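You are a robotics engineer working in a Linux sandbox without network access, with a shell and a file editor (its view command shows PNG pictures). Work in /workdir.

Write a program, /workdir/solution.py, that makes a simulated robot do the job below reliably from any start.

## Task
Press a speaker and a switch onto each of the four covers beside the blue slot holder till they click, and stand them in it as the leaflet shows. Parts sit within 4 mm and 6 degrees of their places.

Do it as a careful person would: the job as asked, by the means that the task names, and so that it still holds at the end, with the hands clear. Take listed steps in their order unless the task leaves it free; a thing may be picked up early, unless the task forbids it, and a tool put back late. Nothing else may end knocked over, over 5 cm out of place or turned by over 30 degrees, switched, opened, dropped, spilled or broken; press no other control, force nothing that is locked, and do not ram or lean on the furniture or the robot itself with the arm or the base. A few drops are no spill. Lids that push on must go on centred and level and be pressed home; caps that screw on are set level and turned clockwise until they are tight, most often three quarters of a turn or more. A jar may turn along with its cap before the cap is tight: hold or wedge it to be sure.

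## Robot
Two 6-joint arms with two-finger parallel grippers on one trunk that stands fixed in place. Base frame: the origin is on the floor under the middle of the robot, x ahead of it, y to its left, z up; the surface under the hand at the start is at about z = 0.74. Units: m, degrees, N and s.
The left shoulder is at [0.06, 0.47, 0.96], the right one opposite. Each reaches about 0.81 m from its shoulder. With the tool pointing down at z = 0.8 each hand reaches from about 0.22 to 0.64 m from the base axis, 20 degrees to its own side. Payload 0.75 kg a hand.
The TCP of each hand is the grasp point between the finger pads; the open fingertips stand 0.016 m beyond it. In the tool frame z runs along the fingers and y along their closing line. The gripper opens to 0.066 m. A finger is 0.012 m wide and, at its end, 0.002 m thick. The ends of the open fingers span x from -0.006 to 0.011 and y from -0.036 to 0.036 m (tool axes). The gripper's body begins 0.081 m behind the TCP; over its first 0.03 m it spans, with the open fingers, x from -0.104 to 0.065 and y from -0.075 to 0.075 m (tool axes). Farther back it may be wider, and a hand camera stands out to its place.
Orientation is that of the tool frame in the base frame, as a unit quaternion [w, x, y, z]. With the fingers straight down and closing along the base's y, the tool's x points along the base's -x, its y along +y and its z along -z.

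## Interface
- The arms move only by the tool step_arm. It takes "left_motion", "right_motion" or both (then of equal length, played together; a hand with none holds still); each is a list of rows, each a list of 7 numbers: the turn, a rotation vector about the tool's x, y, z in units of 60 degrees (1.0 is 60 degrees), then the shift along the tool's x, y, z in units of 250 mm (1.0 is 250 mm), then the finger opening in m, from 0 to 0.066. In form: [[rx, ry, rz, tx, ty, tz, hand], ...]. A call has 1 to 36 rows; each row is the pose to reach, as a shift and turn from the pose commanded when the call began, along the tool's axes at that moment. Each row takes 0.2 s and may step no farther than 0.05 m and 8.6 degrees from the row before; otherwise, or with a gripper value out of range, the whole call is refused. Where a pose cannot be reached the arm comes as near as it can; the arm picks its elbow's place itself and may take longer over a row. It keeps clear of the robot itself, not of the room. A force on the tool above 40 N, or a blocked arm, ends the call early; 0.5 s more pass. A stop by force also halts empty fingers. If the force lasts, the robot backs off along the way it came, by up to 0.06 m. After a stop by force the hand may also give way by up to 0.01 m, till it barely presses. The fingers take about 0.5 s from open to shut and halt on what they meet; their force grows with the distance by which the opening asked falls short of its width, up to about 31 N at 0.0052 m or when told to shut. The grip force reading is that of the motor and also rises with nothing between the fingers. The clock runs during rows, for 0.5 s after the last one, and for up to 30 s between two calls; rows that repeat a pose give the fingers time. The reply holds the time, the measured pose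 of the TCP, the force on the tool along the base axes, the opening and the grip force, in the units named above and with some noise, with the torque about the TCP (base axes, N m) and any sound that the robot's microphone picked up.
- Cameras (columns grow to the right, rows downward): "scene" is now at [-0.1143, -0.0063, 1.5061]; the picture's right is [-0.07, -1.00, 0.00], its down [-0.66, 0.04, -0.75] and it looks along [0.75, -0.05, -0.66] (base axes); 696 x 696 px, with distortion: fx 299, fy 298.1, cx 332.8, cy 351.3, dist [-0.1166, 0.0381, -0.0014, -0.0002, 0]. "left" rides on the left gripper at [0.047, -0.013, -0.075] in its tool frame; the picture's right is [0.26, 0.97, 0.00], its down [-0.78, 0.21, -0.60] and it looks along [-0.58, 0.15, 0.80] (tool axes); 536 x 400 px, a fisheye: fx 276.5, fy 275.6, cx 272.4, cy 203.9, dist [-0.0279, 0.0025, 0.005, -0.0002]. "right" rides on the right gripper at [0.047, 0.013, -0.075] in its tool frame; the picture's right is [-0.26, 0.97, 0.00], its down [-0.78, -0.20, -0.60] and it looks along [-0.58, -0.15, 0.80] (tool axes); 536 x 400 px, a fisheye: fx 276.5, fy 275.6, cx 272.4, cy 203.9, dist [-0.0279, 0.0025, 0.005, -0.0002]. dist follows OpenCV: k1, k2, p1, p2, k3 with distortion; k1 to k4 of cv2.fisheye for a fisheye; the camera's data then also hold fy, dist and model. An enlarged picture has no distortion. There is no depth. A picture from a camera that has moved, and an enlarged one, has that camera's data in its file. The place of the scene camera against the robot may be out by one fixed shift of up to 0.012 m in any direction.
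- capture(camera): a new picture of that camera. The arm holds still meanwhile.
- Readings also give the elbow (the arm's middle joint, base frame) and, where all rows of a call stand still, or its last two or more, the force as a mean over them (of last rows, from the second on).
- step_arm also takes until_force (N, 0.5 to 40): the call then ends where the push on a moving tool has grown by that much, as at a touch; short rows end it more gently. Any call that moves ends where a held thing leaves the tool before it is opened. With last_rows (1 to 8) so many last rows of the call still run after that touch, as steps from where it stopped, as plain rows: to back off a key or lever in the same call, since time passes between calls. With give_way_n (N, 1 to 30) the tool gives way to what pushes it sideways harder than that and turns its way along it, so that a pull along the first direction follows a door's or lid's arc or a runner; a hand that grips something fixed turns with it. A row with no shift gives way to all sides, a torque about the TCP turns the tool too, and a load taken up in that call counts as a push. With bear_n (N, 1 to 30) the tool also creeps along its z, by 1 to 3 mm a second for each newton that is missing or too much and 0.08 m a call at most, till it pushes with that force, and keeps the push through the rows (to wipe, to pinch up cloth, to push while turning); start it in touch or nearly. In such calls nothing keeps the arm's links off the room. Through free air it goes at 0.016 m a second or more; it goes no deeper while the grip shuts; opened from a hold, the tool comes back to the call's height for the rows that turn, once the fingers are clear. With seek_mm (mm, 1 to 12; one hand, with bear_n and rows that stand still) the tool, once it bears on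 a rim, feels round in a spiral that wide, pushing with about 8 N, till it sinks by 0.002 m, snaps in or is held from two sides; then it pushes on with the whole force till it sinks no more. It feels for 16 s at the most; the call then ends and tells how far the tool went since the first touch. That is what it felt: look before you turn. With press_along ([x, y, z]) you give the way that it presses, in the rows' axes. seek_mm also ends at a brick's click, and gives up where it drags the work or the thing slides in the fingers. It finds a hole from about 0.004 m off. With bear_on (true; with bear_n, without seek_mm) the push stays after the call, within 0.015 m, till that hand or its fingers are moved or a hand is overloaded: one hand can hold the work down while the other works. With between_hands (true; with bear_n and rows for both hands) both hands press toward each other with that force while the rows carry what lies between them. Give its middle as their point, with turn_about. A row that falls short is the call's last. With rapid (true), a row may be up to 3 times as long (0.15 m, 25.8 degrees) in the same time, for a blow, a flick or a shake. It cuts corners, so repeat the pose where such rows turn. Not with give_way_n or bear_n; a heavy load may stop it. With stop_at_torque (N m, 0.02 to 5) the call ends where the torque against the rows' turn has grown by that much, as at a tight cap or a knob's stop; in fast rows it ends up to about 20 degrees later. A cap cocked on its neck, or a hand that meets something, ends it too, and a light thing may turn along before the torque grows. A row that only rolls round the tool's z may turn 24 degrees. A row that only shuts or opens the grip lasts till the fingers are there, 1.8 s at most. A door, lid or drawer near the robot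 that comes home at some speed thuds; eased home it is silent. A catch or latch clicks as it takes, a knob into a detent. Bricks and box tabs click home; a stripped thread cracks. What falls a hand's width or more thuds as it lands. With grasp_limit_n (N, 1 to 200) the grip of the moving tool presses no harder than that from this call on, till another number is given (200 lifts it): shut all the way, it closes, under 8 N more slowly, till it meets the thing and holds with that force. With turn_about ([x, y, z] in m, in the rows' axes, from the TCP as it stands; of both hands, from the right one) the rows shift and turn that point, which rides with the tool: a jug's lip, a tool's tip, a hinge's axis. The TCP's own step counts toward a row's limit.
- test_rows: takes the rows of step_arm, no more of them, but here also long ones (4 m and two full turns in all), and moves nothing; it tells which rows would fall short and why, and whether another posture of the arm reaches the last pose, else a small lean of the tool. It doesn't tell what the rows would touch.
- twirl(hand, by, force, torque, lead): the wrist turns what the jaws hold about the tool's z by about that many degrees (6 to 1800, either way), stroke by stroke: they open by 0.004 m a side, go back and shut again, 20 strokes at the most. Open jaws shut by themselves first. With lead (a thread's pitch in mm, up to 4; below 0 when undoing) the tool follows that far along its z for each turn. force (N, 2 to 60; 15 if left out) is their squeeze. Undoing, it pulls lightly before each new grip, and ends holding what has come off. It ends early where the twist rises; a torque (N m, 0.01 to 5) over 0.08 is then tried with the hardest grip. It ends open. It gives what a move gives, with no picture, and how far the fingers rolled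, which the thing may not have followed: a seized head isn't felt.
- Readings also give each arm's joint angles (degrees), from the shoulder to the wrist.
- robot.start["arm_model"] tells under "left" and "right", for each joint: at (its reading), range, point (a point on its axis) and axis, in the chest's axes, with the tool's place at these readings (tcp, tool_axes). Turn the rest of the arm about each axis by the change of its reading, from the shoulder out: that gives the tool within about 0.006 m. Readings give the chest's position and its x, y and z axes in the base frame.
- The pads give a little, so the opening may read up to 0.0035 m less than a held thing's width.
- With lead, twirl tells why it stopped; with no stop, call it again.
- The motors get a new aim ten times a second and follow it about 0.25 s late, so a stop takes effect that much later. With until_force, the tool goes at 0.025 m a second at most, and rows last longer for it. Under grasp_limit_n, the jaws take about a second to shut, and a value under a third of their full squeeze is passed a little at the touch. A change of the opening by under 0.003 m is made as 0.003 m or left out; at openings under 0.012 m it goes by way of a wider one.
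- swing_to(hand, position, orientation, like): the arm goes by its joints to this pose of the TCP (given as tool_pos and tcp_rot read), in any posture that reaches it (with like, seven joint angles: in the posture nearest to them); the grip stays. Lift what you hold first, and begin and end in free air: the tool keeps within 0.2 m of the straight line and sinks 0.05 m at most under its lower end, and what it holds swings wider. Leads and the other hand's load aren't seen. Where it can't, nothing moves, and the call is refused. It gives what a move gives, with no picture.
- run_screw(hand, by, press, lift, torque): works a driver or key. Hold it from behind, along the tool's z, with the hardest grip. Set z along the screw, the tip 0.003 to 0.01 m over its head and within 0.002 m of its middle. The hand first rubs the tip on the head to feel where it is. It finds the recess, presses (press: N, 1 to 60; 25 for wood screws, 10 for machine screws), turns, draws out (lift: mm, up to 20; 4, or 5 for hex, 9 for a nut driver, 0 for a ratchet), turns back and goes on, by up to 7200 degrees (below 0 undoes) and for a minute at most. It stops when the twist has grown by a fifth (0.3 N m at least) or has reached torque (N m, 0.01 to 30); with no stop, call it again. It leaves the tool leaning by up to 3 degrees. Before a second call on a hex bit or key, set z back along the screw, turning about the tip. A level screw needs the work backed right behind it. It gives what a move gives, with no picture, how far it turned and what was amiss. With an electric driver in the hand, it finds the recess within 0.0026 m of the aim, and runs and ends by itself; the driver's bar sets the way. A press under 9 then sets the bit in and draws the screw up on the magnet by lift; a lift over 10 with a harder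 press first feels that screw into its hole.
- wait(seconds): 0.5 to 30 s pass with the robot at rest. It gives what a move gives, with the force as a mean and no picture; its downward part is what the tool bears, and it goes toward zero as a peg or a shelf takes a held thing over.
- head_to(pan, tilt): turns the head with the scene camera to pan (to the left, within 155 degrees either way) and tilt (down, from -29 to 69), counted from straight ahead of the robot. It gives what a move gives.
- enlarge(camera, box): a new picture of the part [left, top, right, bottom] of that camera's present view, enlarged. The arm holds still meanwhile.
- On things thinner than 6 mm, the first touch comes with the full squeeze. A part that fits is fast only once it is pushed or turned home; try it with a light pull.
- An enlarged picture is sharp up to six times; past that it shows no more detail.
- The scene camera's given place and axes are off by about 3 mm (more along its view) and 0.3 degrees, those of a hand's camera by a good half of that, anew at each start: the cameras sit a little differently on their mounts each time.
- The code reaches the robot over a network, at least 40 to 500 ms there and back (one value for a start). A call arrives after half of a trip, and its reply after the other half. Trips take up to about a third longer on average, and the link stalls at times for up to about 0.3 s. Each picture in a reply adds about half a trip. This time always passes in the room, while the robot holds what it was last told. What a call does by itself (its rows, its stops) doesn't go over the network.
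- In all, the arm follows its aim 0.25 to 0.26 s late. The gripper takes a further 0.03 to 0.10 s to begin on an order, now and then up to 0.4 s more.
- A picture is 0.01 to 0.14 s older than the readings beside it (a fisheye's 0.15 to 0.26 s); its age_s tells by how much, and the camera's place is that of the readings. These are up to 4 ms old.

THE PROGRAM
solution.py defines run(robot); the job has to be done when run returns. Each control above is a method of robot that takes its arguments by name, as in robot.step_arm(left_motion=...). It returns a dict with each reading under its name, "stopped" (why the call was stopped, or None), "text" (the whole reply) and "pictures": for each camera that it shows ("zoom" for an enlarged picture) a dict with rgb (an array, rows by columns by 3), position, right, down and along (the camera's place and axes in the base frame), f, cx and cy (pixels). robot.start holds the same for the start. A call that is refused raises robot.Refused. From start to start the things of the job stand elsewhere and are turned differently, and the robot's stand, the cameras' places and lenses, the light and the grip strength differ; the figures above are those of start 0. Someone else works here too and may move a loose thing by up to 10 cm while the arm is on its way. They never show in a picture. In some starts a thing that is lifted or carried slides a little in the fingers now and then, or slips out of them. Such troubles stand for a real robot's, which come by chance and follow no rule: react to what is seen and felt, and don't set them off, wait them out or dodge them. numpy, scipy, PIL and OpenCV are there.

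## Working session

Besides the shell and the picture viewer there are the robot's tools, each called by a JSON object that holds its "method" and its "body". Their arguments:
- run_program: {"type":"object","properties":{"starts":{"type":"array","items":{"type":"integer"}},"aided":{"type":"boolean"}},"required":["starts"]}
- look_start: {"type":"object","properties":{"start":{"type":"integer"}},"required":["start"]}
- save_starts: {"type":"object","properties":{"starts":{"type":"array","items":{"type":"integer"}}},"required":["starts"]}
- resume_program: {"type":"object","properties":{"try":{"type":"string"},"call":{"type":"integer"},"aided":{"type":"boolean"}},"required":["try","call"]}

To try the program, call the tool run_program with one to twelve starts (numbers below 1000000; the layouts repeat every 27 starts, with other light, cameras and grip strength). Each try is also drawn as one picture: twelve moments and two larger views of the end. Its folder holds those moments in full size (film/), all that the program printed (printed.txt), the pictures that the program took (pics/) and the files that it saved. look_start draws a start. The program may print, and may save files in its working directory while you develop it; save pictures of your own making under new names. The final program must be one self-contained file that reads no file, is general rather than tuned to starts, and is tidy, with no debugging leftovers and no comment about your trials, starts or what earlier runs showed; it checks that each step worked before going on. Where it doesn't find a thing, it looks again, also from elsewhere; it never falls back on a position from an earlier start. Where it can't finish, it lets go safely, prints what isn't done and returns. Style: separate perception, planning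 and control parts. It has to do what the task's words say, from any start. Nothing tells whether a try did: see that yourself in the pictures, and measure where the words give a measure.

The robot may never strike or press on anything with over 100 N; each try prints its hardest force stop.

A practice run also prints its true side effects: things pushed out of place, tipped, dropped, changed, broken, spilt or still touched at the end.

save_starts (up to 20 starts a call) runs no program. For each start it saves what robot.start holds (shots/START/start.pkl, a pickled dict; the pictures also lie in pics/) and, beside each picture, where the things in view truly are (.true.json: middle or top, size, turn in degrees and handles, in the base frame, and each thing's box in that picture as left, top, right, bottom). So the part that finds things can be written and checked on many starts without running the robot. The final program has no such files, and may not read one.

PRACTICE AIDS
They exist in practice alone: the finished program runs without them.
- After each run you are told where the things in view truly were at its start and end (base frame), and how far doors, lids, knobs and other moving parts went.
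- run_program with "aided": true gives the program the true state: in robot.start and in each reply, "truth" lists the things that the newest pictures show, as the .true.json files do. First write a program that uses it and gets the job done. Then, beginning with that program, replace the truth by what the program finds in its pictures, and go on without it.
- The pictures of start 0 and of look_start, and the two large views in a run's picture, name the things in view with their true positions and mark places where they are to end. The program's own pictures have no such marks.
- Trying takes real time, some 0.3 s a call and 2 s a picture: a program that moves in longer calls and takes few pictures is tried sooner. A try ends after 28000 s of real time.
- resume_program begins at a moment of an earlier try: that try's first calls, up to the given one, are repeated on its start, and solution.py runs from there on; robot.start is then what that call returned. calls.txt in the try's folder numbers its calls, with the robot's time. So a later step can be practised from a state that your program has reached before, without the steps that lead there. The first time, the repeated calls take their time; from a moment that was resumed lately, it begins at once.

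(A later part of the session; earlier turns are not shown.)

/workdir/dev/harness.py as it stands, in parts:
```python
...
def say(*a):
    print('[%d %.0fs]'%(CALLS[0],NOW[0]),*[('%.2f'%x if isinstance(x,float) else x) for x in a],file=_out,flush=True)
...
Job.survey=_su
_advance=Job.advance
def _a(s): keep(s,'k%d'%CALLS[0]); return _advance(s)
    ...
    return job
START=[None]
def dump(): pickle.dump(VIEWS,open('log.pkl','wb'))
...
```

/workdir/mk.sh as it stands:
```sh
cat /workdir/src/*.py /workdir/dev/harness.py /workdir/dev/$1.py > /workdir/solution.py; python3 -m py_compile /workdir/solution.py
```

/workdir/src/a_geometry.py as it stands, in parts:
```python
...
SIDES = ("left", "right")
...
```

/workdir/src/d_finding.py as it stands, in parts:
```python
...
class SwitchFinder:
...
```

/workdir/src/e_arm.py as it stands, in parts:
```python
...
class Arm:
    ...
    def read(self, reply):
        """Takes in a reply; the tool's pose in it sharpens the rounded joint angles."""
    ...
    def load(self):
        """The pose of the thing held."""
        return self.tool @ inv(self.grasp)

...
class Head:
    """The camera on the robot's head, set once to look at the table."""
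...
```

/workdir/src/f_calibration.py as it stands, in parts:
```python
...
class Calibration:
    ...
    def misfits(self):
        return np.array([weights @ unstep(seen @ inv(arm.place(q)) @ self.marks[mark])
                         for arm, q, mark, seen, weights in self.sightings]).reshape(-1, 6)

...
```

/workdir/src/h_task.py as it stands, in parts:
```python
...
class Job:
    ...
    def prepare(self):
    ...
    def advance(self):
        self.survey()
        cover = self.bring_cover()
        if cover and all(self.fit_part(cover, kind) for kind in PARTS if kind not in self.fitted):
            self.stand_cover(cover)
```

```bash
cd /workdir && cat src/d_finding.py; cat runs/027_start0/log.txt | cut -c1-220
```

```text
# ======================================================================================
# Perception, part 3: finding the things in a picture.
# ======================================================================================

def slack(across, turning, height=0.01, tilt=0.01):
    """How far a thing that lies on the table may be from its guessed pose."""
    return (across, across, height, tilt, tilt, turning)


def levelled(T, eye, z=TABLE):
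    """The pose T slid along the line of sight to the height z and laid flat."""
    p = eye + (T[:3, 3] - eye) * (z - eye[2]) / (T[2, 3] - eye[2])
    return flat(p[0], p[1], yaw_of(T), z)


def tint(rgb, a, b):
    return (rgb[..., a] - rgb[..., b]) / (rgb[..., a] + rgb[..., b] + 10)


def off_mat(rgb):
    """1 where a colour is not green or blue, falling to 0 on the mats and the holder."""
    return np.clip((0.22 - tint(rgb, 1, 0)) / 0.12, 0, 1)


def warmth(rgb):
    """How much a colour is that of copper."""
    return np.minimum(tint(rgb, 0, 2) / 1.5, tint(rgb, 0, 1))


def patch(view, T, radius):
    """The colours within a square about the origin of the pose T."""
    across = np.linspace(-radius, radius, 9)
    return view.rectified(T, across, across).reshape(-1, 3)


class TopView:
    """Pictures laid flat on a level plane; later ones lie over earlier ones."""

    def __init__(self, views, centre, half, z, grain):
        self.grain = grain
        xs, ys = (np.arange(c - h, c + h, grain) for c, h in zip(centre, np.broadcast_to(half, 2)))
        self.points = np.stack(np.broadcast_arrays(xs[None, :], ys[:, None], z), -1)
        self.rgb, self.seen = np.zeros(self.points.shape, np.float32), np.zeros(self.points.shape[:2], bool)
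        for view in views:
            seen = view.shows(self.points.reshape(-1, 3)).reshape(self.seen.shape)
            self.rgb[seen] = view.rectified(shift(z=z), xs, ys)[seen]
            self.seen |= seen

    def rectangles(self, inside, outside, half, count):
        """The best places for a rectangle filled with the `inside` map and bordered by the `outside` map."""
        inside, outside = (np.where(self.seen, m, 0.5).astype(np.float32) for m in (inside, outside))
        across = self.grain * np.arange(-(n := int((np.hypot(*half) + 12) / self.grain)), n + 1)
        grid = np.stack(np.meshgrid(across, across), -1)
        yaws, scores = np.arange(0, 180, 4), []
        for yaw in yaws:
            beyond = (np.abs(grid @ turn(z=yaw)[:2, :2]) - half).max(-1)
            masks = (beyond < 0, (beyond < 0) & (beyond > -10), (beyond > 0) & (beyond < 10))
            scores.append(sum(cv2.filter2D(m, -1, np.float32(mask / mask.sum()), borderType=cv2.BORDER_CONSTANT)
                              for m, mask in zip((inside, inside, outside), masks)) / 3)
        best, which, found = np.max(scores, 0), np.argmax(scores, 0), []
        for _ in range(count):
            at = np.unravel_index(best.argmax(), best.shape)
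            found.append((float(best[at]), flat(*self.points[at][:2], yaws[which[at]])))
            best[np.linalg.norm(self.points - self.points[at], axis=-1) < 1.6 * min(half)] = 0
        return found


def reaches(view, point, widest):
    """Shrinking widths of edge searches in pixels, the first one `widest` mm at that point."""
    first = max(3.0, widest * view.f[0] / np.linalg.norm(point - view.eye))
    return np.geomspace(first, 2.0, 3 + int(np.log2(first)))


def spun(T, angles, axis=UP, centre=(0, 0, 0)):
    """The pose T turned by each of the angles about an axis through a centre, both in its own frame."""
    return [T @ shift(*centre) @ pose(rot(a * np.asarray(axis))) @ inv(shift(*centre)) for a in angles]


def locate(view, model, guesses, room, reach, grain, channel=colour):
    """Fits a model that may lie `reach` mm from one of the guesses; `grain` is in mm."""
    edges = EdgeMap(view, grain * view.f[0] / np.linalg.norm(guesses[0][:3, 3] - view.eye), channel)
    _, T, guess = max(((*edges.slide(model, guess, reach), guess) for guess in guesses), key=lambda found: found[0])
    sight = inv(guess)[:3, :3] @ (T[:3, 3] - view.eye)
    along = np.square(room[:3])
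    back = apply(inv(guess), T[:3, 3]) @ (sight / along) / (sight @ (sight / along))
    T = shift(*back * (view.eye - T[:3, 3])) @ T
    return Fit([view], model, T, room, reaches(view, T[:3, 3], 3 * grain))


def battery_end_shows(view, T):
    """How plainly the battery terminals and the switch's slot lie where this pose has them."""
    spots = [brightness(patch(view, T @ shift(*p), 3.5)) for p in COVER_TERMINALS]
    return (np.mean([np.log((s.max() + 5) / (np.median(s) + 5)) for s in spots])
            + np.max(1 - off_mat(patch(view, T @ shift(*COVER_SLOT, 1), 3))) / 2)


def find_covers(view, centre, half, count, tilt=0.3):
    top = TopView([view], centre, half, TABLE + PLATE, 3.0)
    bare = off_mat(top.rgb)
    value = brightness(top.rgb)[..., 0]
    mat = np.median(value[top.seen & (bare < 0.5)]) if (top.seen & (bare < 0.5)).any() else 100
    found = []
    for score, T in top.rectangles(bare * np.clip(2.6 - 1.5 * value / mat, 0, 1), 1 - bare, COVER_HALF, count):
        if score > 0.68:
            fits = [Fit([view], lying_cover, T @ turn(z=a), slack(8, 4, 8, tilt), reaches(view, T[:3, 3], 9))
                    for a in (0, 180)]
            fit = max(fits, key=lambda f: battery_end_shows(view, f.T))
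            if fit.share > 0.5 and fit.hits > 40:
                found.append(fit)
    return found


def find_holder(view):
    """Finds the blue holder by its white label."""
    blue = np.uint8((tint(view.rgb, 2, 1) > 0.15) & (tint(view.rgb, 2, 0) > 0.25))
    count, labels, stats, middles = cv2.connectedComponentsWithStats(blue)
    if count < 2:
        return None
    biggest = 1 + stats[1:, cv2.CC_STAT_AREA].argmax()
    hull = cv2.fillConvexPoly(np.zeros_like(blue), cv2.convexHull(cv2.findNonZero(np.uint8(labels == biggest))), 1)
    white = np.uint8(hull & (view.rgb[..., 0] > 0.8 * np.median(view.rgb[labels == biggest][:, 2])))
    count, labels, stats, _ = cv2.connectedComponentsWithStats(white)
    if count < 2:
        return None
    label = view.on_level(np.argwhere(labels == 1 + stats[1:, cv2.CC_STAT_AREA].argmax())[:, ::-1], TABLE + HOLDER_TOP)
    along = np.linalg.svd(label - label.mean(0), full_matrices=False)[2][0]
    T = flat(*label.mean(0)[:2], np.degrees(np.arctan2(along[1], along[0])))
    if apply(inv(T), view.on_level(middles[biggest], TABLE + 20))[1] < 0:
        T = T @ turn(z=180)
    return fit_holder(view, T @ shift(y=-HOLDER_LABEL[1]), slack(5, 4, 8, 0.3), 8)


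def fit_holder(view, guess, room, reach):
    rough = locate(view, holder_outline, spun(guess, (-3, 0, 3)), room, reach, 1.5, blueness)
    fit = Fit([view], HOLDER, rough.T, room, (2, 2))
    return fit if rough.share > 0.5 and fit.share > 0.45 else None


def fit_cover(view, guess, room, reach):
    fit = locate(view, lying_cover, spun(guess, range(-9, 10, 3)), room, reach, 1.5, greenness)
    return fit if fit.share > 0.75 and fit.hits > 40 else None


def find_boards(view, centre, half):
    top = TopView([view], centre, half, TABLE + BOARD_TOP, 2.0)
    bare, value = off_mat(top.rgb), brightness(top.rgb)[..., 0]
    white = bare * np.clip(4 * value / np.percentile(value[top.seen], 97) - 1.8, 0, 1)
    fits = [Fit([view], BOARD, T @ turn(z=a), slack(4, 3), reaches(view, T[:3, 3], 4))
            for score, T in top.rectangles(white, 1 - bare, BOARD_HALF, 2) if score > 0.65 for a in (0, 180)]
    return [fit for fit in sorted(fits, key=lambda f: f.hits)[-1:] if fit.share > 0.3]


def turned_to_tab(view, T):
    """The pose T of a speaker, turned to where the picture shows its copper tab."""
    angles = np.arange(0, 360, 4)
    ring = np.array([[apply(T @ turn(z=a), SPEAKER_TAB + (x, y, 0)) for x in (-3.5, -2, 2, 3.5) for y in (-0.6, 0.6)]
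                     for a in angles])
    redness = tint(view.colours(view.pixels(ring)), 0, 1).mean(1)
    return T @ turn(z=angles[gaussian_filter1d(redness, 2, mode="wrap").argmax()])


def fit_speaker(view, guess, room, reach):
    T = turned_to_tab(view, locate(view, speaker, [guess], room, reach, 0.4).T)
    fit = Fit([view], speaker, T, room, reaches(view, T[:3, 3], 1.2))
    return fit if fit.share > 0.3 else None


def fit_switch(view, guesses, room, reach):
    fit = locate(view, switch, guesses, room, reach, 0.4)
    return fit if fit.share > 0.36 and fit.hits > 25 else None


def fit_raised_cover(view, guesses, room, reach):
    fit = locate(view, raised_cover, guesses, room, reach, 1.5)
    return fit if fit.share > 0.45 and fit.hits > 30 else None


def crossing(eyes, points):
    """The point nearest to the lines of sight from the eyes through the points."""
    across = [np.eye(3) - np.outer(d, d) for d in unit(np.array(points) - eyes)]
    return np.linalg.solve(sum(across), sum(m @ eye for m, eye in zip(across, eyes)))


def knob_shows(views, T):
    """How plainly the black knob lies where this pose of a switch has it, and not at its slot's other end."""
    evidence = 0.0
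    for view in views:
        darkness = []
        for side in (1, -1):
            points = SWITCH_KNOB * (1, side, 1) + 0.9 * (2 * Shape.CORNERS - 1)
            seen = ~np.any([s.hides(apply(inv(T), view.eye), points) for s in SWITCH.solids[:3]], 0)
            rgb = view.colours(view.pixels(apply(T, points)))
            darkness.append(np.mean(seen * (np.log(rgb.max(1) + 10) + 4 * np.abs(tint(rgb, 1, 0)))))
            darkness[-1] = darkness[-1] / max(seen.mean(), 1e-6), seen.mean()
        evidence += (darkness[1][0] - darkness[0][0]) * min(darkness[0][1], darkness[1][1])
    return evidence


class SwitchFinder:
    def __init__(self):
        self.templates = Templates(switch, SWITCH_MIDDLE, 16, 0.6)

    def find(self, views, point, reach):
        """The switch within `reach` mm of the point, however it lies, from two views."""
        eyes = np.array([view.eye for view in views])
        maps = [EdgeMap(view, 0.5 * view.f[0] / np.linalg.norm(point - view.eye)) for view in views]
        guesses = []
        for view in views:
            for T in self.templates.search(view, point, reach, 30):
                (a, A), (b, B) = (edges.slide(switch, T, 1 if edges.view is view else 5) for edges in maps)
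                middle = crossing(eyes, [apply(A, SWITCH_MIDDLE), apply(B, SWITCH_MIDDLE)])
                guesses.append((a + b, shift(*middle - apply(T, SWITCH_MIDDLE)) @ T))
        guesses.sort(key=lambda guess: -guess[0])
        best = self.best(views, [T for _, T in guesses[:6]])
        best = self.best(views, spun(best.T, (-20, -10, 0, 10, 20), (0, 1, 0), SWITCH_MIDDLE))
        return self.refine(views, max((best.T, best.T @ turn(z=180)), key=lambda T: knob_shows(views, T)))

    def best(self, views, guesses):
        return max((self.refine(views, T) for T in guesses), key=lambda fit: fit.share * fit.hits ** 0.5)

    @staticmethod
    def refine(views, guess):
        per_mm = views[0].f[0] / np.linalg.norm(guess[:3, 3] - views[0].eye)
        return Fit(views, switch, guess, (2, 2, 2, 12, 12, 12), np.r_[1.3, 1.0, 0.7, 0.5, 0.35, 0.3] * per_mm, 0.3 * per_mm)


[4 6s]   grip left (44,) -> 44.00
[8 11s]   grip right (44,) -> 44.00
[11 13s]    fit 11 holder_outline 0.97 170 off [ 1.  -4.1  4.5  0.2 -0.3 -0.5]
[13 13s] SURVEY 0 [] (cover<[ 405.6 -248.5  740. ] -158> cover<[401.1 -71.8 740. ] -86> cover<[ 630.6 -228.6  740. ] -92> cover<[606.2 -70.6 740. ] -83>) (board<[379.7 102.9 740. ] -89>) speakers [402.  49. 753.] [402.  
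[14 19s]   go left [359. -26. 895.] err [ 1.7  0.  -1.9] [0.2 0.2 0.1] q [59. 39. 63. -0. 62.  1.]
[16 21s]   go left [292. -60. 919.] err [-0.8 -0.5 -2.1] [ 0.2  0.3 -0.1] q [ 73.  41.  57. -20.  72.  69.]
[17 21s]    fit 17 lying_cover 0.97 145 off [ 0.5 -1.1 -1.6 -0.1 -0.3 -0. ]
[18 24s]   go left [487.  68. 889.] err [-1.4  0.3 -2.3] [ 0.2  0.3 -0.3] q [ 50.  48.  49. -19.  76.  76.]
[19 24s]    fit 19 holder_outline 0.71 153 off [-0.2 -2.4  2.3  0.4  0.2 -0.2]
[20 27s]   go left [499. 129. 939.] err [-0.5 -0.2 -1.7] [0.1 0.2 0.1] q [38. 37. 58.  0. 77.  2.]
[21 27s]    fit 21 holder_outline 0.77 146 off [-1.  -1.   2.  -0.  -0.1  0. ]
[22 30s]   go left [561. 185. 889.] err [ 0.2  1.2 -1.2] [0.2 0.2 0.2] q [ 23.  48.  49.  21.  80. -86.]
[23 30s]    fit 23 holder_outline 0.72 145 off [-1.6 -0.3 -0.2 -0.3 -0.   0.1]
[24 33s]   go left [507.  20. 855.] err [-1.1 -0.4 -2.1] [ 0.4  0.2 -0.2] q [46. 40. 78. -2. 21.  4.]
[25 33s]    fit 25 lying_cover 0.96 136 off [-1.2 -0.7 -1.2  0.1 -0.2 -0.2]
[26 36s]   go left [324. 471. 962.] err [ 1.3 -0.5 -0.1] [ 0.1 -0.2 -0.1] q [  0. -14. 124.  -0.  70.   0.]
[28 39s]   go right [ 346. -259.  895.] err [ 1.  -0.1  2.5] [ 0.1 -0.2 -0. ] q [ 37.  -0. 125.  -1.  40.   2.]
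[30 42s]   go right [ 356. -190.  895.] err [0.3 0.4 0.8] [0.4 0.  0.2] q [ 52.  15. 104. -20.  59.  94.]
[31 42s]    fit 31 lying_cover 0.99 138 off [ 0.7  0.8 -0.2  0.3 -0.  -0.3]
[32 45s]   go right [327. -35. 889.] err [-0.7 -1.  -0.9] [ 0.1  0.2 -0.3] q [ 67.  32.  79. -24.  64.  84.]
[33 45s]    fit 33 lying_cover 0.97 142 off [-0.7 -1.4 -1.5  0.1 -0.7  0.1]
[34 47s]   go right [377. -64. 905.] err [-0.3 -0.1 -0.6] [-0.  -0.  -0.1] q [54. 36. 67. -3. 76.  2.]
[35 47s]    fit 35 lying_cover 1.00 139 off [ 0.3  1.1 -0.2 -0.1 -0.4 -0.2]
[36 50s]   go right [ 424. -124.  889.] err [-0.2 -0.7 -0.3] [-0.2  0.   0. ] q [ 37.  32.  79.  18.  67. -93.]
[37 50s]    fit 37 lying_cover 0.98 171 off [-0.1 -0.2  0.1  0.2  0.2 -0.5]
[38 54s]   go right [ 328. -468.  963.] err [ 1.1  0.8 -0.2] [-0.1 -0.3  0.4] q [  0. -14. 124.  -0.  70.  -0.]
[39 54s] misfit [1.12 1.04 1.67 1.62 1.17 1.7  1.15 1.17 1.48 1.12 1.52]
[39 54s] Traceback (most recent call last):
  File "solution.py", line 2212, in run
    try: experiment(robot)
         ~~~~~~~~~~^^^^^^^
  File "solution.py", line 2218, in experiment
    job.advance(); job.advance(); keep(job,'end')
    ~~~~~~~~~~~^^
  File "solution.py", line 2197, in _a
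    def _a(s): keep(s,'k%d'%CALLS[0]); return _advance(s)
               ~~~~^^^^^^^^^^^^^^^^^^
  File "solution.py", line 2201, in keep
    pickle.dump((CALLS[0],st,[{k:v for k,v in a.__dict__.items() if k not in('robot','lens','chain')} for a in job.arms],{k:v for k,v in job.head.__dict__.items() if k!='robot'},START[0]),open(name+'.pkl','wb')); say('ke
    ~~~~~~~~~~~^^^^^^^^^^^^^^^^^^^^^^^^^^^^^^^^^^^^^^^^^^^^^^^^^^^^^^^^^^^^^^^^^^^^^^^^^^^^^^^^^^^^^^^^^^^^^^^^^^^^^^^^^^^^^^^^^^^^^^^^^^^^^^^^^^^^^^^^^^^^^^^^^^^^^^^^^^^^^^^^^^^^^^^^^^^^^^^^^^^^^^^^^^^^^^^^^^^^
_pickle.PicklingError: Can't pickle <class '<run_path>.Scene'>: import of module '<run_path>' failed

[39 54s] END cpu 7.29
```

```bash
cd /workdir && cat src/b_vision.py; cat dev/v.py; cat dev/lib.py
```

```text
# ======================================================================================
# Perception, part 1: cameras and the fitting of edge models to pictures.
# ======================================================================================

class View:
    """A picture with its lens and the pose T of its camera."""

    def __init__(self, data):
        self.rgb = np.asarray(data["rgb"], np.float32)[..., :3]
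        self.f = np.array([data["f"], data.get("fy", data["f"])], float)
        self.c = np.array([data["cx"], data["cy"]], float) - 0.5
        self.lens = data.get("model")
        self.dist = np.array(data.get("dist", []), float)
        axes = square_up(np.array([data["right"], data["down"], data["along"]]).T)
        self.T = pose(axes, 1000 * np.array(data["position"], float))
        self.screens = []

    @property
    def eye(self):
        return self.T[:3, 3]

    def pixels(self, points):
        X = apply(inv(self.T), points)
        if self.lens == "fisheye":
            r = np.hypot(X[..., 0], X[..., 1]) + 1e-9
            t = np.arctan2(r, X[..., 2])
            xy = X[..., :2] * (t * np.polyval(np.r_[self.dist[::-1], 1], t * t) / r)[..., None]
        else:
            xy = X[..., :2] / np.maximum(X[..., 2:], 0.1)
            if self.dist.any():
                k1, k2, p1, p2, k3 = self.dist
                x, y = xy[..., 0], xy[..., 1]
                r2 = x * x + y * y
                g = 1 + r2 * (k1 + r2 * (k2 + r2 * k3))
                xy = np.stack([x * g + 2 * p1 * x * y + p2 * (r2 + 2 * x * x),
                               y * g + p1 * (r2 + 2 * y * y) + 2 * p2 * x * y], -1)
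        return xy * self.f + self.c

    def rays(self, pixels):
        """Directions through the pixels of a picture without distortion."""
        xy = (np.asarray(pixels, float) - self.c) / self.f
        return unit(np.concatenate([xy, np.ones_like(xy[..., :1])], -1)) @ self.T[:3, :3].T

    def on_level(self, pixels, z):
        rays = self.rays(pixels)
        return self.eye + rays * (z - self.eye[2]) / rays[..., 2:]

    def shows(self, points, border=3):
        """Which points lie in the picture with none of the screens before them."""
        uv = self.pixels(points)
        seen = ((uv > border) & (uv < np.array(self.rgb.shape[1::-1]) - 1 - border)).all(-1)
        seen &= apply(inv(self.T), points)[..., 2] > 5
        for screen in self.screens:
            seen &= ~screen.hides(self.eye, points)
        return seen

    def colours(self, pixels):
        return np.stack([sample(self.rgb[..., k], pixels) for k in range(3)], -1)

    def rectified(self, T, xs, ys):
        """The picture as it lies on the xy plane of the pose T."""
        grid = np.stack(np.broadcast_arrays(xs[None, :], ys[:, None], 0.0), -1)
        uv = self.pixels(apply(T, grid)).astype(np.float32)
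        return cv2.remap(self.rgb, uv[..., 0], uv[..., 1], cv2.INTER_LINEAR)


def sample(image, pixels):
    return map_coordinates(image, [pixels[..., 1], pixels[..., 0]], order=1, mode="nearest")


class Solid:
    """A convex body: all points with normals . point <= offsets."""

    def __init__(self, normals, offsets):
        self.normals, self.offsets = np.asarray(normals, float), np.asarray(offsets, float)

    @staticmethod
    def box(low, high):
        return Solid(np.vstack([np.eye(3), -np.eye(3)]), np.r_[high, -np.asarray(low, float)])

    @staticmethod
    def disc(centre, radius, z0, z1):
        normals = circle((0, 0, 0), 1.0, 16)[0]
        return Solid(np.vstack([normals, [0, 0, 1], [0, 0, -1]]), np.r_[normals[:, :2] @ centre + radius, z1, -z0])

    def placed(self, T):
        normals = self.normals @ T[:3, :3].T
        return Solid(normals, self.offsets + normals @ T[:3, 3])

    def grown(self, by):
        return Solid(self.normals, self.offsets + by * np.linalg.norm(self.normals, axis=1))

    def distance(self, points):
        return ((points @ self.normals.T - self.offsets) / np.linalg.norm(self.normals, axis=1)).max(-1)

    def span(self, eye, directions):
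        """Where the rays enter and leave the body, in lengths of their directions."""
        speed = directions @ self.normals.T
        t = (self.offsets - self.normals @ eye) / np.where(np.abs(speed) < 1e-9, 1e-9, speed)
        return np.where(speed <= -1e-9, t, 0).max(-1), np.where(speed > -1e-9, t, 1e9).min(-1)

    def hides(self, eye, points):
        enter, leave = self.span(eye, points - eye)
        return enter < np.minimum(leave, 1)


def segment(a, b, spacing):
    a, b = np.asarray(a, float), np.asarray(b, float)
    n = max(1, round(np.linalg.norm(b - a) / spacing))
    return a + (b - a) * ((np.arange(n) + 0.5) / n)[:, None], np.tile(unit(b - a), (n, 1))


def circle(centre, radius, n, start=0.0, end=360.0):
    a = np.radians(start + (end - start) * (np.arange(n) + 0.5) / n)
    return (centre + radius * np.c_[np.cos(a), np.sin(a), 0 * a],
            np.c_[-np.sin(a), np.cos(a), 0 * a] * np.sign(end - start))


def join(parts):
    return tuple(np.vstack(column) for column in zip(*parts))


def distinct(points, tangents, eye, spacing):
    """The edge points that neither run toward the eye nor fall on another edge as seen from there."""
    axes = facing(eye)[:3, :2] @ (1, 1j)
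    at, along = points @ axes * np.linalg.norm(eye) / np.linalg.norm(points - eye, axis=1), tangents @ axes
    kept = np.flatnonzero(np.abs(along) > 0.3)
    at, length, along = at[kept], np.abs(along[kept]), along[kept] / np.abs(along[kept])
    apart = (at[None] - at[:, None]) / along[:, None]
    same = ((np.abs(apart.imag) < 0.3 * spacing) & (np.abs(apart.real) < 0.6 * spacing * length[:, None])
            & (np.abs((along[None] / along[:, None]).imag) < 0.5))
    kept = kept[~np.triu(same, 1).any(0)]
    return points[kept], tangents[kept]


def greenness(rgb):
    return rgb[..., 1:2] - rgb[..., 0:1]


def blueness(rgb):
    return 200 * (rgb[..., 2:3] - rgb[..., 1:2]) / (rgb[..., 2:3] + rgb[..., 1:2] + 10)


def brightness(rgb):
    return rgb.mean(-1, keepdims=True)


def strongest_colour(rgb):
    return rgb.max(-1, keepdims=True)


def colour(rgb):
    return rgb / np.sqrt(3)


def find_edges(view, points, tangents, reach, offset, channel=colour, polarity=0, least=4.0):
    """Looks across each model edge for the strongest step in the picture.

    Polarity +1 asks for a rise toward the outside of an outline that runs anticlockwise.
    Gives the pixels found, the directions across the edges, and the steps (0 where none).
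    """
    uv = view.pixels(points) + offset
    along = unit(view.pixels(points + 0.05 * tangents) + offset - uv)
    across = np.c_[-along[:, 1], along[:, 0]]
    steps = np.arange(-reach - 3, reach + 3.01, 0.5)
    lines = uv[:, None] + steps[:, None] * across[:, None]
    profile = channel(np.mean([view.colours(lines + s * along[:, None]) for s in (-1.3, 0, 1.3)], 0))
    slope = 2 * gaussian_filter1d(profile, 2, axis=1, order=1, mode="nearest")
    slope = polarity * slope[..., 0] if polarity else np.linalg.norm(slope, axis=-1)
    peaks = (slope[:, 6:-6] >= slope[:, 5:-7]) & (slope[:, 6:-6] >= slope[:, 7:-5])
    merit = np.sqrt(np.maximum(slope[:, 6:-6], 0)) * peaks * (1 - 0.6 * (steps[6:-6] / reach) ** 2)
    rows, best = np.arange(len(uv)), merit.argmax(1) + 6
    a, b, c = (slope[rows, best + k] for k in (-1, 0, 1))
    found = steps[best] + 0.25 * np.clip((a - c) / np.minimum(a - 2 * b + c, -1e-9), -1, 1)
    return uv + found[:, None] * across, across, b * (merit.max(1) > 0) * (b > least)


def edge_directions(image, faint=3.0):
    """The direction across the edge at each pixel, as a complex number of twice the angle and of length 0 to 1."""
    gx, gy = (cv2.Sobel(np.float32(image), cv2.CV_32F, *d, scale=0.125) for d in ((1, 0), (0, 1)))
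    doubled = np.atleast_3d((gx + 1j * gy) ** 2).sum(-1)
    return np.complex64(doubled / (np.abs(doubled) + faint ** 2))


class EdgeMap:
    """The directions of a view's edges, blurred to `grain` pixels, for sliding a model over them."""

    def __init__(self, view, grain, channel=colour):
        self.view, self.grain = view, max(1.0, grain)
        image = channel(cv2.GaussianBlur(view.rgb, (0, 0), 0.5 * self.grain))
        self.directions = edge_directions(cv2.resize(image, None, fx=1 / self.grain, fy=1 / self.grain))

    def slide(self, model, T, reach):
        """Shifts the pose across the line of sight by up to `reach` mm to where the model's edges agree best.

        Gives the agreement (1 at the most) and that pose.
        """
        view = self.view
        points, tangents = join([group[:2] for group in model(apply(inv(T), view.eye))])
        points, tangents = apply(T, points), tangents @ T[:3, :3].T
        seen = view.shows(points)
        if seen.sum() < 10:
            return 0.0, T
        uv = view.pixels(points[seen])
        along = unit(view.pixels(points[seen] + 0.05 * tangents[seen]) - uv) @ (1, 1j)
        scale = view.f[0] / self.grain / apply(inv(view.T), T[:3, 3])[2]
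        n = int(np.ceil(reach * scale))
        windows = sliding_window_view(np.pad(self.directions, n + 1), (2 * n + 1, 2 * n + 1))
        u, v = np.int32((uv + 0.5) / self.grain + 1).T
        scores = -np.tensordot(np.complex64(along.conj() ** 2), windows[v, u], 1).real / len(u)
        row, column = np.unravel_index(scores.argmax(), scores.shape)
        return float(scores.max()), shift(*view.T[:3, :2] @ (column - n, row - n) / scale) @ T


def facing(direction):
    """A turn that takes z to the direction."""
    z = unit(np.asarray(direction, float))
    x = unit(np.cross((0.01, 0.02, 1) if abs(z[2]) < 0.9 else (1, 0, 0), z))
    return pose(np.c_[x, np.cross(z, x), z])


class Templates:
    """The edges of a small model as seen from all sides, for finding it however it lies."""

    def __init__(self, model, middle, radius, grain, sides=220, rolls=32):
        self.grain, self.half = grain, int(radius / grain) + 1
        self.poses, cells, values = [], [], []
        for k in range(sides):
            z, a = (2 * k + 1) / sides - 1, 2.39996 * k
            side = inv(facing((np.sqrt(1 - z * z) * np.cos(a), np.sqrt(1 - z * z) * np.sin(a), z))) @ shift(*-middle)
            points, tangents = join([group[:2] for group in model(apply(inv(side), (0, 0, -140)))])
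            points, tangents = apply(side, points)[:, :2] @ (1, 1j), (tangents @ side[:3, :3].T)[:, :2] @ (1, 1j)
            weights = -(tangents.conj() / (np.abs(tangents) + 1e-6)) ** 2 * np.abs(tangents)
            weights /= np.abs(weights).sum() ** 0.6 * 100 ** 0.4
            for roll in np.arange(rolls) * 360 / rolls:
                spin = np.exp(1j * np.radians(roll))
                at = np.round(points * spin / grain) + self.half * (1 + 1j)
                self.poses.append(turn(z=roll) @ side)
                cells.append(np.int32(at.imag * (2 * self.half + 1) + at.real))
                values.append(np.complex64(weights / spin ** 2))
        self.matrix = csr_matrix((np.concatenate(values), np.concatenate(cells), np.cumsum([0, *map(len, cells)])),
                                 (len(cells), (2 * self.half + 1) ** 2))

    def search(self, view, point, reach, count):
        """The likeliest poses whose middle lies within `reach` mm of the point, unlike one another."""
        n, plane = int(reach / self.grain), shift(*point) @ facing(point - view.eye)
        fine = np.arange(-3 * (n + self.half) - 1, 3 * (n + self.half) + 2) * self.grain / 3
        image = cv2.GaussianBlur(colour(view.rectified(plane, fine, fine)), (0, 0), 1.2)[1::3, 1::3]
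        windows = sliding_window_view(edge_directions(image), (2 * n + 1, 2 * n + 1)).reshape(-1, (2 * n + 1) ** 2)
        scores = (self.matrix @ windows).real
        found = []
        for k in np.argsort(-scores.max(1))[:40 * count]:
            row, column = divmod(scores[k].argmax(), 2 * n + 1)
            T = plane @ shift(self.grain * (column - n), self.grain * (row - n)) @ self.poses[k]
            if len(found) < count and all(np.any(np.greater(gap(T, other), (3, 22))) for other in found):
                found.append(T)
        return found


class Matches:
    """Edges of a model at the pose T, matched to one view.

    A model is a function of the eye's place that gives groups of
    (points, tangents, channel, polarity, least step), all in the model's frame.
    """

    def __init__(self, view, model, T, reach, offset):
        self.view, self.looked = view, 0
        found = [(np.zeros((0, 3)), np.zeros((0, 2)), np.zeros((0, 2)))]
        for points, tangents, *how in model(apply(inv(T), view.eye)):
            seen = view.shows(apply(T, points))
            if seen.any():
                pixels, across, steps = find_edges(view, apply(T, points[seen]), tangents[seen] @ T[:3, :3].T,
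                                                   reach, offset, *how)
                found.append((points[seen][steps > 0], pixels[steps > 0], across[steps > 0]))
                self.looked += seen.sum()
        self.points, self.pixels, self.across = join(found)

    def errors(self, T, offset):
        return ((self.view.pixels(apply(T, self.points)) + offset - self.pixels) * self.across).sum(1)


class Fit:
    """The pose T that brings a model's edges onto those in the views.

    `slack` tells how far the pose may lie from the guess, in mm along and degrees about the model's
    axes; `reaches` are the widths of the searches, and `play` how far each view may be off, in pixels.
    """

    def __init__(self, views, model, guess, slack, reaches, play=0.0):
        slack = np.asarray(slack, float)
        x = np.zeros(6 + 2 * len(views))
        for reach in reaches:
            offsets = play * x[6:].reshape(-1, 2)
            self.matches = [Matches(view, model, guess @ step(x[:6] * slack), reach, offset)
                            for view, offset in zip(views, offsets)]

            def errors(x):
                T = guess @ step(x[:6] * slack)
                return np.concatenate([m.errors(T, play * own) for m, own in zip(self.matches, x[6:].reshape(-1, 2))])

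            scale = max(0.3, reach / 5)
            for _ in range(4):
                e = errors(x)
                J = np.stack([(errors(x + 1e-3 * d) - e) * 1e3 for d in np.eye(len(x))], 1)
                weights = 1 / (scale ** 2 + e ** 2) / 4
                normal = J.T @ (J * weights[:, None]) + np.eye(len(x))
                x = x - np.linalg.solve(normal, J.T @ (e * weights) + x)
        self.T, self.offsets = guess @ step(x[:6] * slack), play * x[6:].reshape(-1, 2)
        self.hits = int((np.abs(errors(x)) < 0.7).sum())
        self.share = self.hits / max(1, sum(m.looked for m in self.matches))
        self.covariance = np.linalg.inv(normal)[:6, :6] * np.outer(slack, slack)


exec(open('/workdir/dev/lib.py').read())
V=nviews(sys.argv[1]); a=sys.argv[2]; size=int(sys.argv[3]) if len(sys.argv)>3 else 320
N=[n for n in V if int(a.split('-')[0])<=n<=int(a.split('-')[1])] if '-' in a else [int(x) for x in a.split(',')]
ims=[]
for n in N:
    v=V[n]; im=bright(v.rgb,1.5)
    for m,T,g in v.fits[-2:]: overlay(v,globals()[m],T,im=im,r=int(10*696/size))
    ims.append(label(cv2.resize(im,(size,size),interpolation=cv2.INTER_AREA),'%d %s'%(n,v.h)))
save(ims,min(len(ims),1600//size))
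import pickle,glob,json,sys,os,time
for _f in sorted(glob.glob('/workdir/src/*.py')): exec(compile(open(_f).read(),_f,'exec'))
np.set_printoptions(precision=2,suppress=True,linewidth=220)
def plot(series,w=400,h=300,title=''):
    im=np.full((h,w,3),255,np.uint8); X=np.concatenate([s[0] for s in series]);Y=np.concatenate([s[1] for s in series])
    x0,x1,y0,y1=X.min(),X.max()+1e-9,Y.min(),Y.max()+1e-9
    for k,(x,y) in enumerate(series):
        P=np.c_[10+(np.array(x)-x0)/(x1-x0)*(w-20),h-10-(np.array(y)-y0)/(y1-y0)*(h-35)].astype(np.int32); c=[(200,0,0),(0,130,0),(0,0,220),(0,0,0),(200,120,0),(150,0,150)][k%6]
        cv2.polylines(im,[P],False,c,1,cv2.LINE_AA)
        for p in P: cv2.circle(im,tuple(p),2,c,-1)
    cv2.putText(im,'%s x %.2f..%.2f y %.2f..%.2f'%(title,x0,x1,y0,y1),(5,15),0,0.45,(0,0,0)); return im
def save(ims,cols=3,f='/tmp/m.png',size=None):
    if size: ims=[cv2.resize(i,(size,i.shape[0]*size//i.shape[1]),interpolation=cv2.INTER_AREA) for i in ims]
    h=max(i.shape[0] for i in ims); w=max(i.shape[1] for i in ims); cols=min(cols,len(ims))
    W=np.zeros((h*((len(ims)+cols-1)//cols),w*cols,3),np.uint8)
    for k,i in enumerate(ims): W[k//cols*h:k//cols*h+i.shape[0],k%cols*w:k%cols*w+i.shape[1]]=i
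    cv2.imwrite(f,W[:,:,::-1])
def bright(rgb,g=1.8): return (255*np.clip(rgb/255.*g,0,1)**.7).astype(np.uint8)
def dots(im,pts,col=(255,0,0),scale=1,r=10):
    for p in pts:
        if np.all(abs(p)<3000): cv2.circle(im,tuple(int(x) for x in ((p+.5)*scale-.5)*16),r,col,-1,cv2.LINE_AA,4)
    return im
def picture(f):
    d=json.load(open(f[:-4]+'.json')); d['rgb']=cv2.imread(f)[:,:,::-1].copy(); return d
def views(run):
    LOG,V=pickle.load(open('/workdir/runs/%s/log.pkl'%run,'rb')); out={}
    F=[f for f in sorted(glob.glob('/workdir/runs/%s/pics/*_zoom.png'%run)) if json.load(open(f[:-4]+'.json'))['position'][2]<1.4]
    for (n,d),f in zip(V.items(),F[-len(V):]):
        v=View(picture(f)); v.T=d['T']; v.__dict__.update(tool=d['tool'],o=d['o'],h=d['h'],p=d['p'],q=d['q']); v.screens=[s.grown(.5).placed(d['tool']) for s in finger_solids(d['o'])]; out[n]=v
    return out
def overlay(v,model,T,g=1.2,col=(255,0,0),im=None,r=9):
    im=bright(v.rgb,g) if im is None else im
    for P,*_ in model(apply(inv(T),v.eye)):
        P=apply(T,P); dots(im,v.pixels(P[v.shows(P)]),col,r=r)
    return im
def label(im,t): cv2.putText(im,str(t),(4,16),0,.55,(255,255,0),2); return im
def nviews(run):
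    out={}
    for n,d in pickle.load(open('/workdir/runs/%s/log.pkl'%run,'rb')).items():
        v=View(dict(d['data'],rgb=cv2.imread('/workdir/runs/%s/v%d.png'%(run,n))[:,:,::-1])); v.__dict__.update({k:x for k,x in d.items() if k!='data'}); v.call=n
        if 'tool' in d: v.screens=[s.grown(.5).placed(d['tool']) for s in finger_solids(d['o'])]
        out[n]=v
    return out
```

```bash
cd /workdir && python3 - <<'E'
s=open('dev/harness.py').read()
a=s.index("_advance=Job.advance"); b=s.index("START=[None]")
s=s[:a]+'''def keeping(n):
    f=getattr(Job,n)
    def g(s,*a):
        keep(s,'k%d'%CALLS[0],(n,a)); return f(s,*a)
    setattr(Job,n,g)
for _n_ in 'advance fit_part stand_cover'.split(): keeping(_n_)
def register():
    import types; m=types.ModuleType(__name__); m.__dict__.update(globals()); sys.modules[__name__]=m
def keep(job,name,what=None):
    register(); t=time.process_time()
    st={k:v for k,v in job.__dict__.items() if k not in('arms','left','right','calibration','head','finder','dbg')}
    if st.get('scene') is not None:
        import copy; sc=st['scene']=copy.copy(st['scene']); sc.top=None
    pickle.dump((CALLS[0],st,[{k:v for k,v in a.__dict__.items() if k not in('robot','lens','chain')} for a in job.arms],{k:v for k,v in job.head.__dict__.items() if k!='robot'},START[0],what),open(name+'.pkl','wb')); say('kept',name,what and what[0]); dump()
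def restore(robot,f):
    register()
    n,st,arms,head,start,what=pickle.load(open('/workdir/runs/'+f+'.pkl','rb')); robot.start=START[0]=start; job=Job.__new__(Job); job.__dict__.update(st); CALLS[0]=n
    job.left,job.right=job.arms=[Arm(robot,s) for s in SIDES]; job.head=Head.__new__(Head); job.head.__dict__.update(head,robot=robot); job.finder=SwitchFinder()
    for a,d in zip(job.arms,arms): a.__dict__.update(d)
    return job,what
'''+s[b:]
open('dev/harness.py','w').write(s)
E
cat > dev/x19.py <<'E'
def experiment(robot):
    job=Job(robot); job.prepare(); c=job.calibration; say('misfit',np.linalg.norm(c.misfits(),axis=1))
    job.advance(); keep(job,'end')
E
sh mk.sh x19
```

```text
(no output)
```

{"method": "run_program", "body": {"starts": [0,2]}}

```text
start 0: the program ran to its end; ended at 80 s after 58 calls; force stops 0; side effects: none; picture: runs/028_start0/film.png
truly, at the start (base frame, m): bare safe cover middle [0.399, -0.056, 0.749], turned -87.0 degrees; bare safe cover middle [0.402, -0.232, 0.749], turned -159.0 degrees; bare safe cover middle [0.603, -0.055, 0.749], turned -84.0 degrees; bare safe cover middle [0.626, -0.212, 0.749], turned -93.0 degrees; green safe speaker middle [0.4, 0.172, 0.756], turned -90.0 degrees; silver power switch middle [0.307, 0.181, 0.743], turned -80.0 degrees; green safe speaker middle [0.4, 0.136, 0.756], turned -90.0 degrees; silver power switch middle [0.302, 0.112, 0.743], turned 73.0 degrees; green safe speaker middle [0.4, 0.1, 0.756], turned -90.0 degrees; silver power switch middle [0.302, 0.053, 0.743], turned 77.0 degrees; green safe speaker middle [0.4, 0.064, 0.756], turned -90.0 degrees; silver power switch middle [0.358, 0.064, 0.757], turned -90.0 degrees; white parts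 board middle [0.378, 0.118, 0.747], turned -90.0 degrees; grey tray middle [0.415, 0.305, 0.751], turned -90.0 degrees
truly, at the end (base frame, m): bare safe cover middle [0.358, -0.044, 0.749], turned 90.0 degrees; bare safe cover middle [0.402, -0.232, 0.749], turned -159.0 degrees; bare safe cover middle [0.603, -0.055, 0.749], turned -84.0 degrees; bare safe cover middle [0.626, -0.212, 0.749], turned -93.0 degrees; green safe speaker middle [0.4, 0.172, 0.756], turned -90.0 degrees; silver power switch middle [0.307, 0.181, 0.743], turned -80.0 degrees; green safe speaker middle [0.4, 0.136, 0.756], turned -90.0 degrees; silver power switch middle [0.302, 0.112, 0.743], turned 73.0 degrees; green safe speaker middle [0.4, 0.1, 0.756], turned -90.0 degrees; silver power switch middle [0.302, 0.053, 0.743], turned 77.0 degrees; green safe speaker middle [0.4, 0.064, 0.756], turned -90.0 degrees; silver power switch middle [0.358, 0.064, 0.757], turned -90.0 degrees; white parts board middle [0.378, 0.118, 0.747], turned -90.0 degrees; yellow cloth middle [0.452, 0.537, 0.756], its own corners [[0.421, 0.619, 0.741], [0.372, 0.531, 0.76], [0.416, 0.433, 0.741], [0.537, 0.543, 0.741]], 30% lying open; grey tray middle [0.415, 0.305, 0.751], turned -90.0 degrees; green test cell middle [0.615, 0.43, 0.765], turned -90.0 degrees
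thing, *how)
    ~~~~~~~~~~~~~~~~^^^^^^^^^^^^^
  File "solution.py", line 1921, in carry_cover
    self.see_cover(arm, cover)
    ~~~~~~~~~~~~~~^^^^^^^^^^^^
  File "solution.py", line 1907, in see_cover
    raise Trouble("a cover is not where it was")
<run_path>.Trouble: a cover is not where it was

start 2: the program ran to its end; ended at 79 s after 59 calls; force stops 0; side effects: none; picture: runs/028_start2/film.png
truly, at the start (base frame, m): bare safe cover middle [0.394, -0.043, 0.749], turned -89.0 degrees; bare safe cover middle [0.387, -0.255, 0.749], turned -165.0 degrees; bare safe cover middle [0.572, -0.051, 0.749], turned -87.0 degrees; bare safe cover middle [0.587, -0.21, 0.749], turned 0.0 degrees; green safe speaker middle [0.4, 0.169, 0.756], turned -91.0 degrees; silver power switch middle [0.311, 0.18, 0.743], turned -82.0 degrees; green safe speaker middle [0.399, 0.133, 0.756], turned -91.0 degrees; silver power switch middle [0.357, 0.133, 0.757], turned -91.0 degrees; green safe speaker middle [0.399, 0.097, 0.756], turned -91.0 degrees; silver power switch middle [0.3, 0.056, 0.743], turned 90.0 degrees; green safe speaker middle [0.398, 0.061, 0.756], turned -91.0 degrees; silver power switch middle [0.318, 0.111, 0.743], turned 51.0 degrees; white parts board middle [0.377, 0.115, 0.747], turned -91.0 degrees; grey tray middle [0.415, 0.305, 0.751], turned -90.0 degrees
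truly, at the end (base frame, m): bare safe cover middle [0.357, -0.043, 0.749], turned 90.0 degrees; bare safe cover middle [0.387, -0.255, 0.749], turned -165.0 degrees; bare safe cover middle [0.572, -0.051, 0.749], turned -87.0 degrees; bare safe cover middle [0.587, -0.21, 0.749], turned 0.0 degrees; green safe speaker middle [0.4, 0.169, 0.756], turned -91.0 degrees; silver power switch middle [0.311, 0.18, 0.743], turned -82.0 degrees; green safe speaker middle [0.399, 0.133, 0.756], turned -91.0 degrees; silver power switch middle [0.357, 0.133, 0.757], turned -91.0 degrees; green safe speaker middle [0.399, 0.097, 0.756], turned -91.0 degrees; silver power switch middle [0.3, 0.056, 0.743], turned 90.0 degrees; green safe speaker middle [0.398, 0.061, 0.756], turned -91.0 degrees; silver power switch middle [0.318, 0.111, 0.743], turned 51.0 degrees; white parts board middle [0.377, 0.115, 0.747], turned -91.0 degrees; yellow cloth middle [0.452, 0.537, 0.756], its own corners [[0.421, 0.619, 0.741], [0.372, 0.531, 0.76], [0.416, 0.433, 0.741], [0.537, 0.543, 0.741]], 30% lying open; grey tray middle [0.415, 0.305, 0.751], turned -90.0 degrees; green test cell middle [0.615, 0.43, 0.765], turned -90.0 degrees
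thing, *how)
    ~~~~~~~~~~~~~~~~^^^^^^^^^^^^^
  File "solution.py", line 1921, in carry_cover
    self.see_cover(arm, cover)
    ~~~~~~~~~~~~~~^^^^^^^^^^^^
  File "solution.py", line 1907, in see_cover
    raise Trouble("a cover is not where it was")
<run_path>.Trouble: a cover is not where it was
```

```bash
cd /workdir && sed -n '/misfit/,$p' runs/028_start0/log.txt | cut -c1-200 | head -40; python3 dev/v.py 028_start0 42-60 380
```

```text
[39 55s] misfit [1.26 1.3  1.72 1.6  1.19 1.55 0.63 0.75 1.2  2.13 1.69]
[39 55s] kept k39 advance
[41 55s] SURVEY 0 [] (cover<[ 399.9 -232.5  740. ] -159> cover<[600.5 -54.6 740. ] -83> cover<[395.5 -55.8 740. ] -86> cover<[ 625.  -212.6  740. ] -92>) (board<[374.  118.9 740. ] -89>) speakers [396
[41 55s] plan_next_cover -> (bring cover<[395.5 -55.8 740. ] -86> <[355. -45. 740.] 90> right G(w34.4 o54 t0 c0.0)) cpu 1.0
[41 55s] TAKE_COVER right cover<[395.5 -55.8 740. ] -86> G(w34.4 o54 t0 c0.0)
[42 61s]   go right [442. -41. 825.] err [-0.1 -0.6 -1.9] [-0.1  0.1  0.5] q [ 50.  55.  46.  -3.  77. 135.]
[43 61s]    fit 43 lying_cover 0.99 148 off [ 0.1  0.  -1.2  0.  -0.1 -0.1]
[44 63s]   go right [442. -40. 763.] err [-1.7 -3.1 -4. ] [-0.5  0.3  0.1] q [ 49.  60.  49.  -3.  69. 135.]
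[45 64s]     nudge right [1.7 3.1 0. ] left [-0.2  0.8  1.1] F [ -9.1 -10.1   1.8]
[46 65s]     nudge right [-0.2  0.8  1.1] left [-0.7  0.3  0.1] F [ -8.2 -10.4   1.3]
[46 65s] TAKE right cover<[395.5 -55.9 738.8] -86> G(w34.4 o54 t0 c0.0) 200
[47 66s]   grip right (0, 200) -> 34.30
[48 68s]   go right [443. -40. 804.] err [0.6 0.4 0.8] [ 0.1 -0.2  0.1] q [ 50.  58.  46.  -3.  76. 135.]
[49 68s]    fit 49 raised_cover 0.71 70 off [ 0.   0.4  0.1 -0.5  0.5 -0.1]
[49 68s] LAY right <[355. -45. 740.] 90> 54
[50 73s]   go right [309. -58. 806.] err [-0.5 -0.3  0.1] [-0.1  0.2 -0.4] q [ 60.  37.  86.  -2.  56. -31.]
[51 75s]   go right [309. -58. 766.] err [-0.3 -0.8 -0.4] [-0.   0.   0.2] q [ 60.  41.  86.  -3.  51. -32.]
[52 76s]     nudge right [ 0.4  0.6 -2.2] left [0.4 0.7 0.7] F [0.8 1.6 3.1]
[53 76s]     nudge right [ 0.4  0.7 -1.7] left [ 0.1  0.8 -0.8] F [-1.3  0.4  4. ]
[54 77s]     nudge right [ 0.1  0.8 -0.8] left [-0.1  0.6 -0.4] F [-2.  -2.1  5.7]
[55 78s]   grip right (54,) -> 54.30
[56 80s]   go right [308. -60. 803.] err [0.5 0.8 0.2] [-0.  -0.1  0. ] q [ 60.  37.  86.  -3.  56. -32.]
[57 80s]    fit 57 lying_cover 0.72 104 off [-0.1 -0.5  0.3 -0.1  0.1  0.1]
[58 80s]    fit 58 lying_cover 0.73 106 off [-0.1 -0.4  0.1 -0.1  0.1  0.1]
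[58 80s] Traceback (most recent call last):
  File "solution.py", line 2221, in run
    try: experiment(robot)
         ~~~~~~~~~~^^^^^^^
  File "solution.py", line 2227, in experiment
    job.advance(); keep(job,'end')
    ~~~~~~~~~~~^^
  File "solution.py", line 2199, in g
    keep(s,'k%d'%CALLS[0],(n,a)); return f(s,*a)
                                         ~^^^^^^
  File "solution.py", line 2115, in advance
    cover = self.bring_cover()
  File "solution.py", line 1945, in bring_cover
    self.carry_cover(thing, *how)
    ~~~~~~~~~~~~~~~~^^^^^^^^^^^^^
  File "solution.py", line 1921, in carry_cover
```

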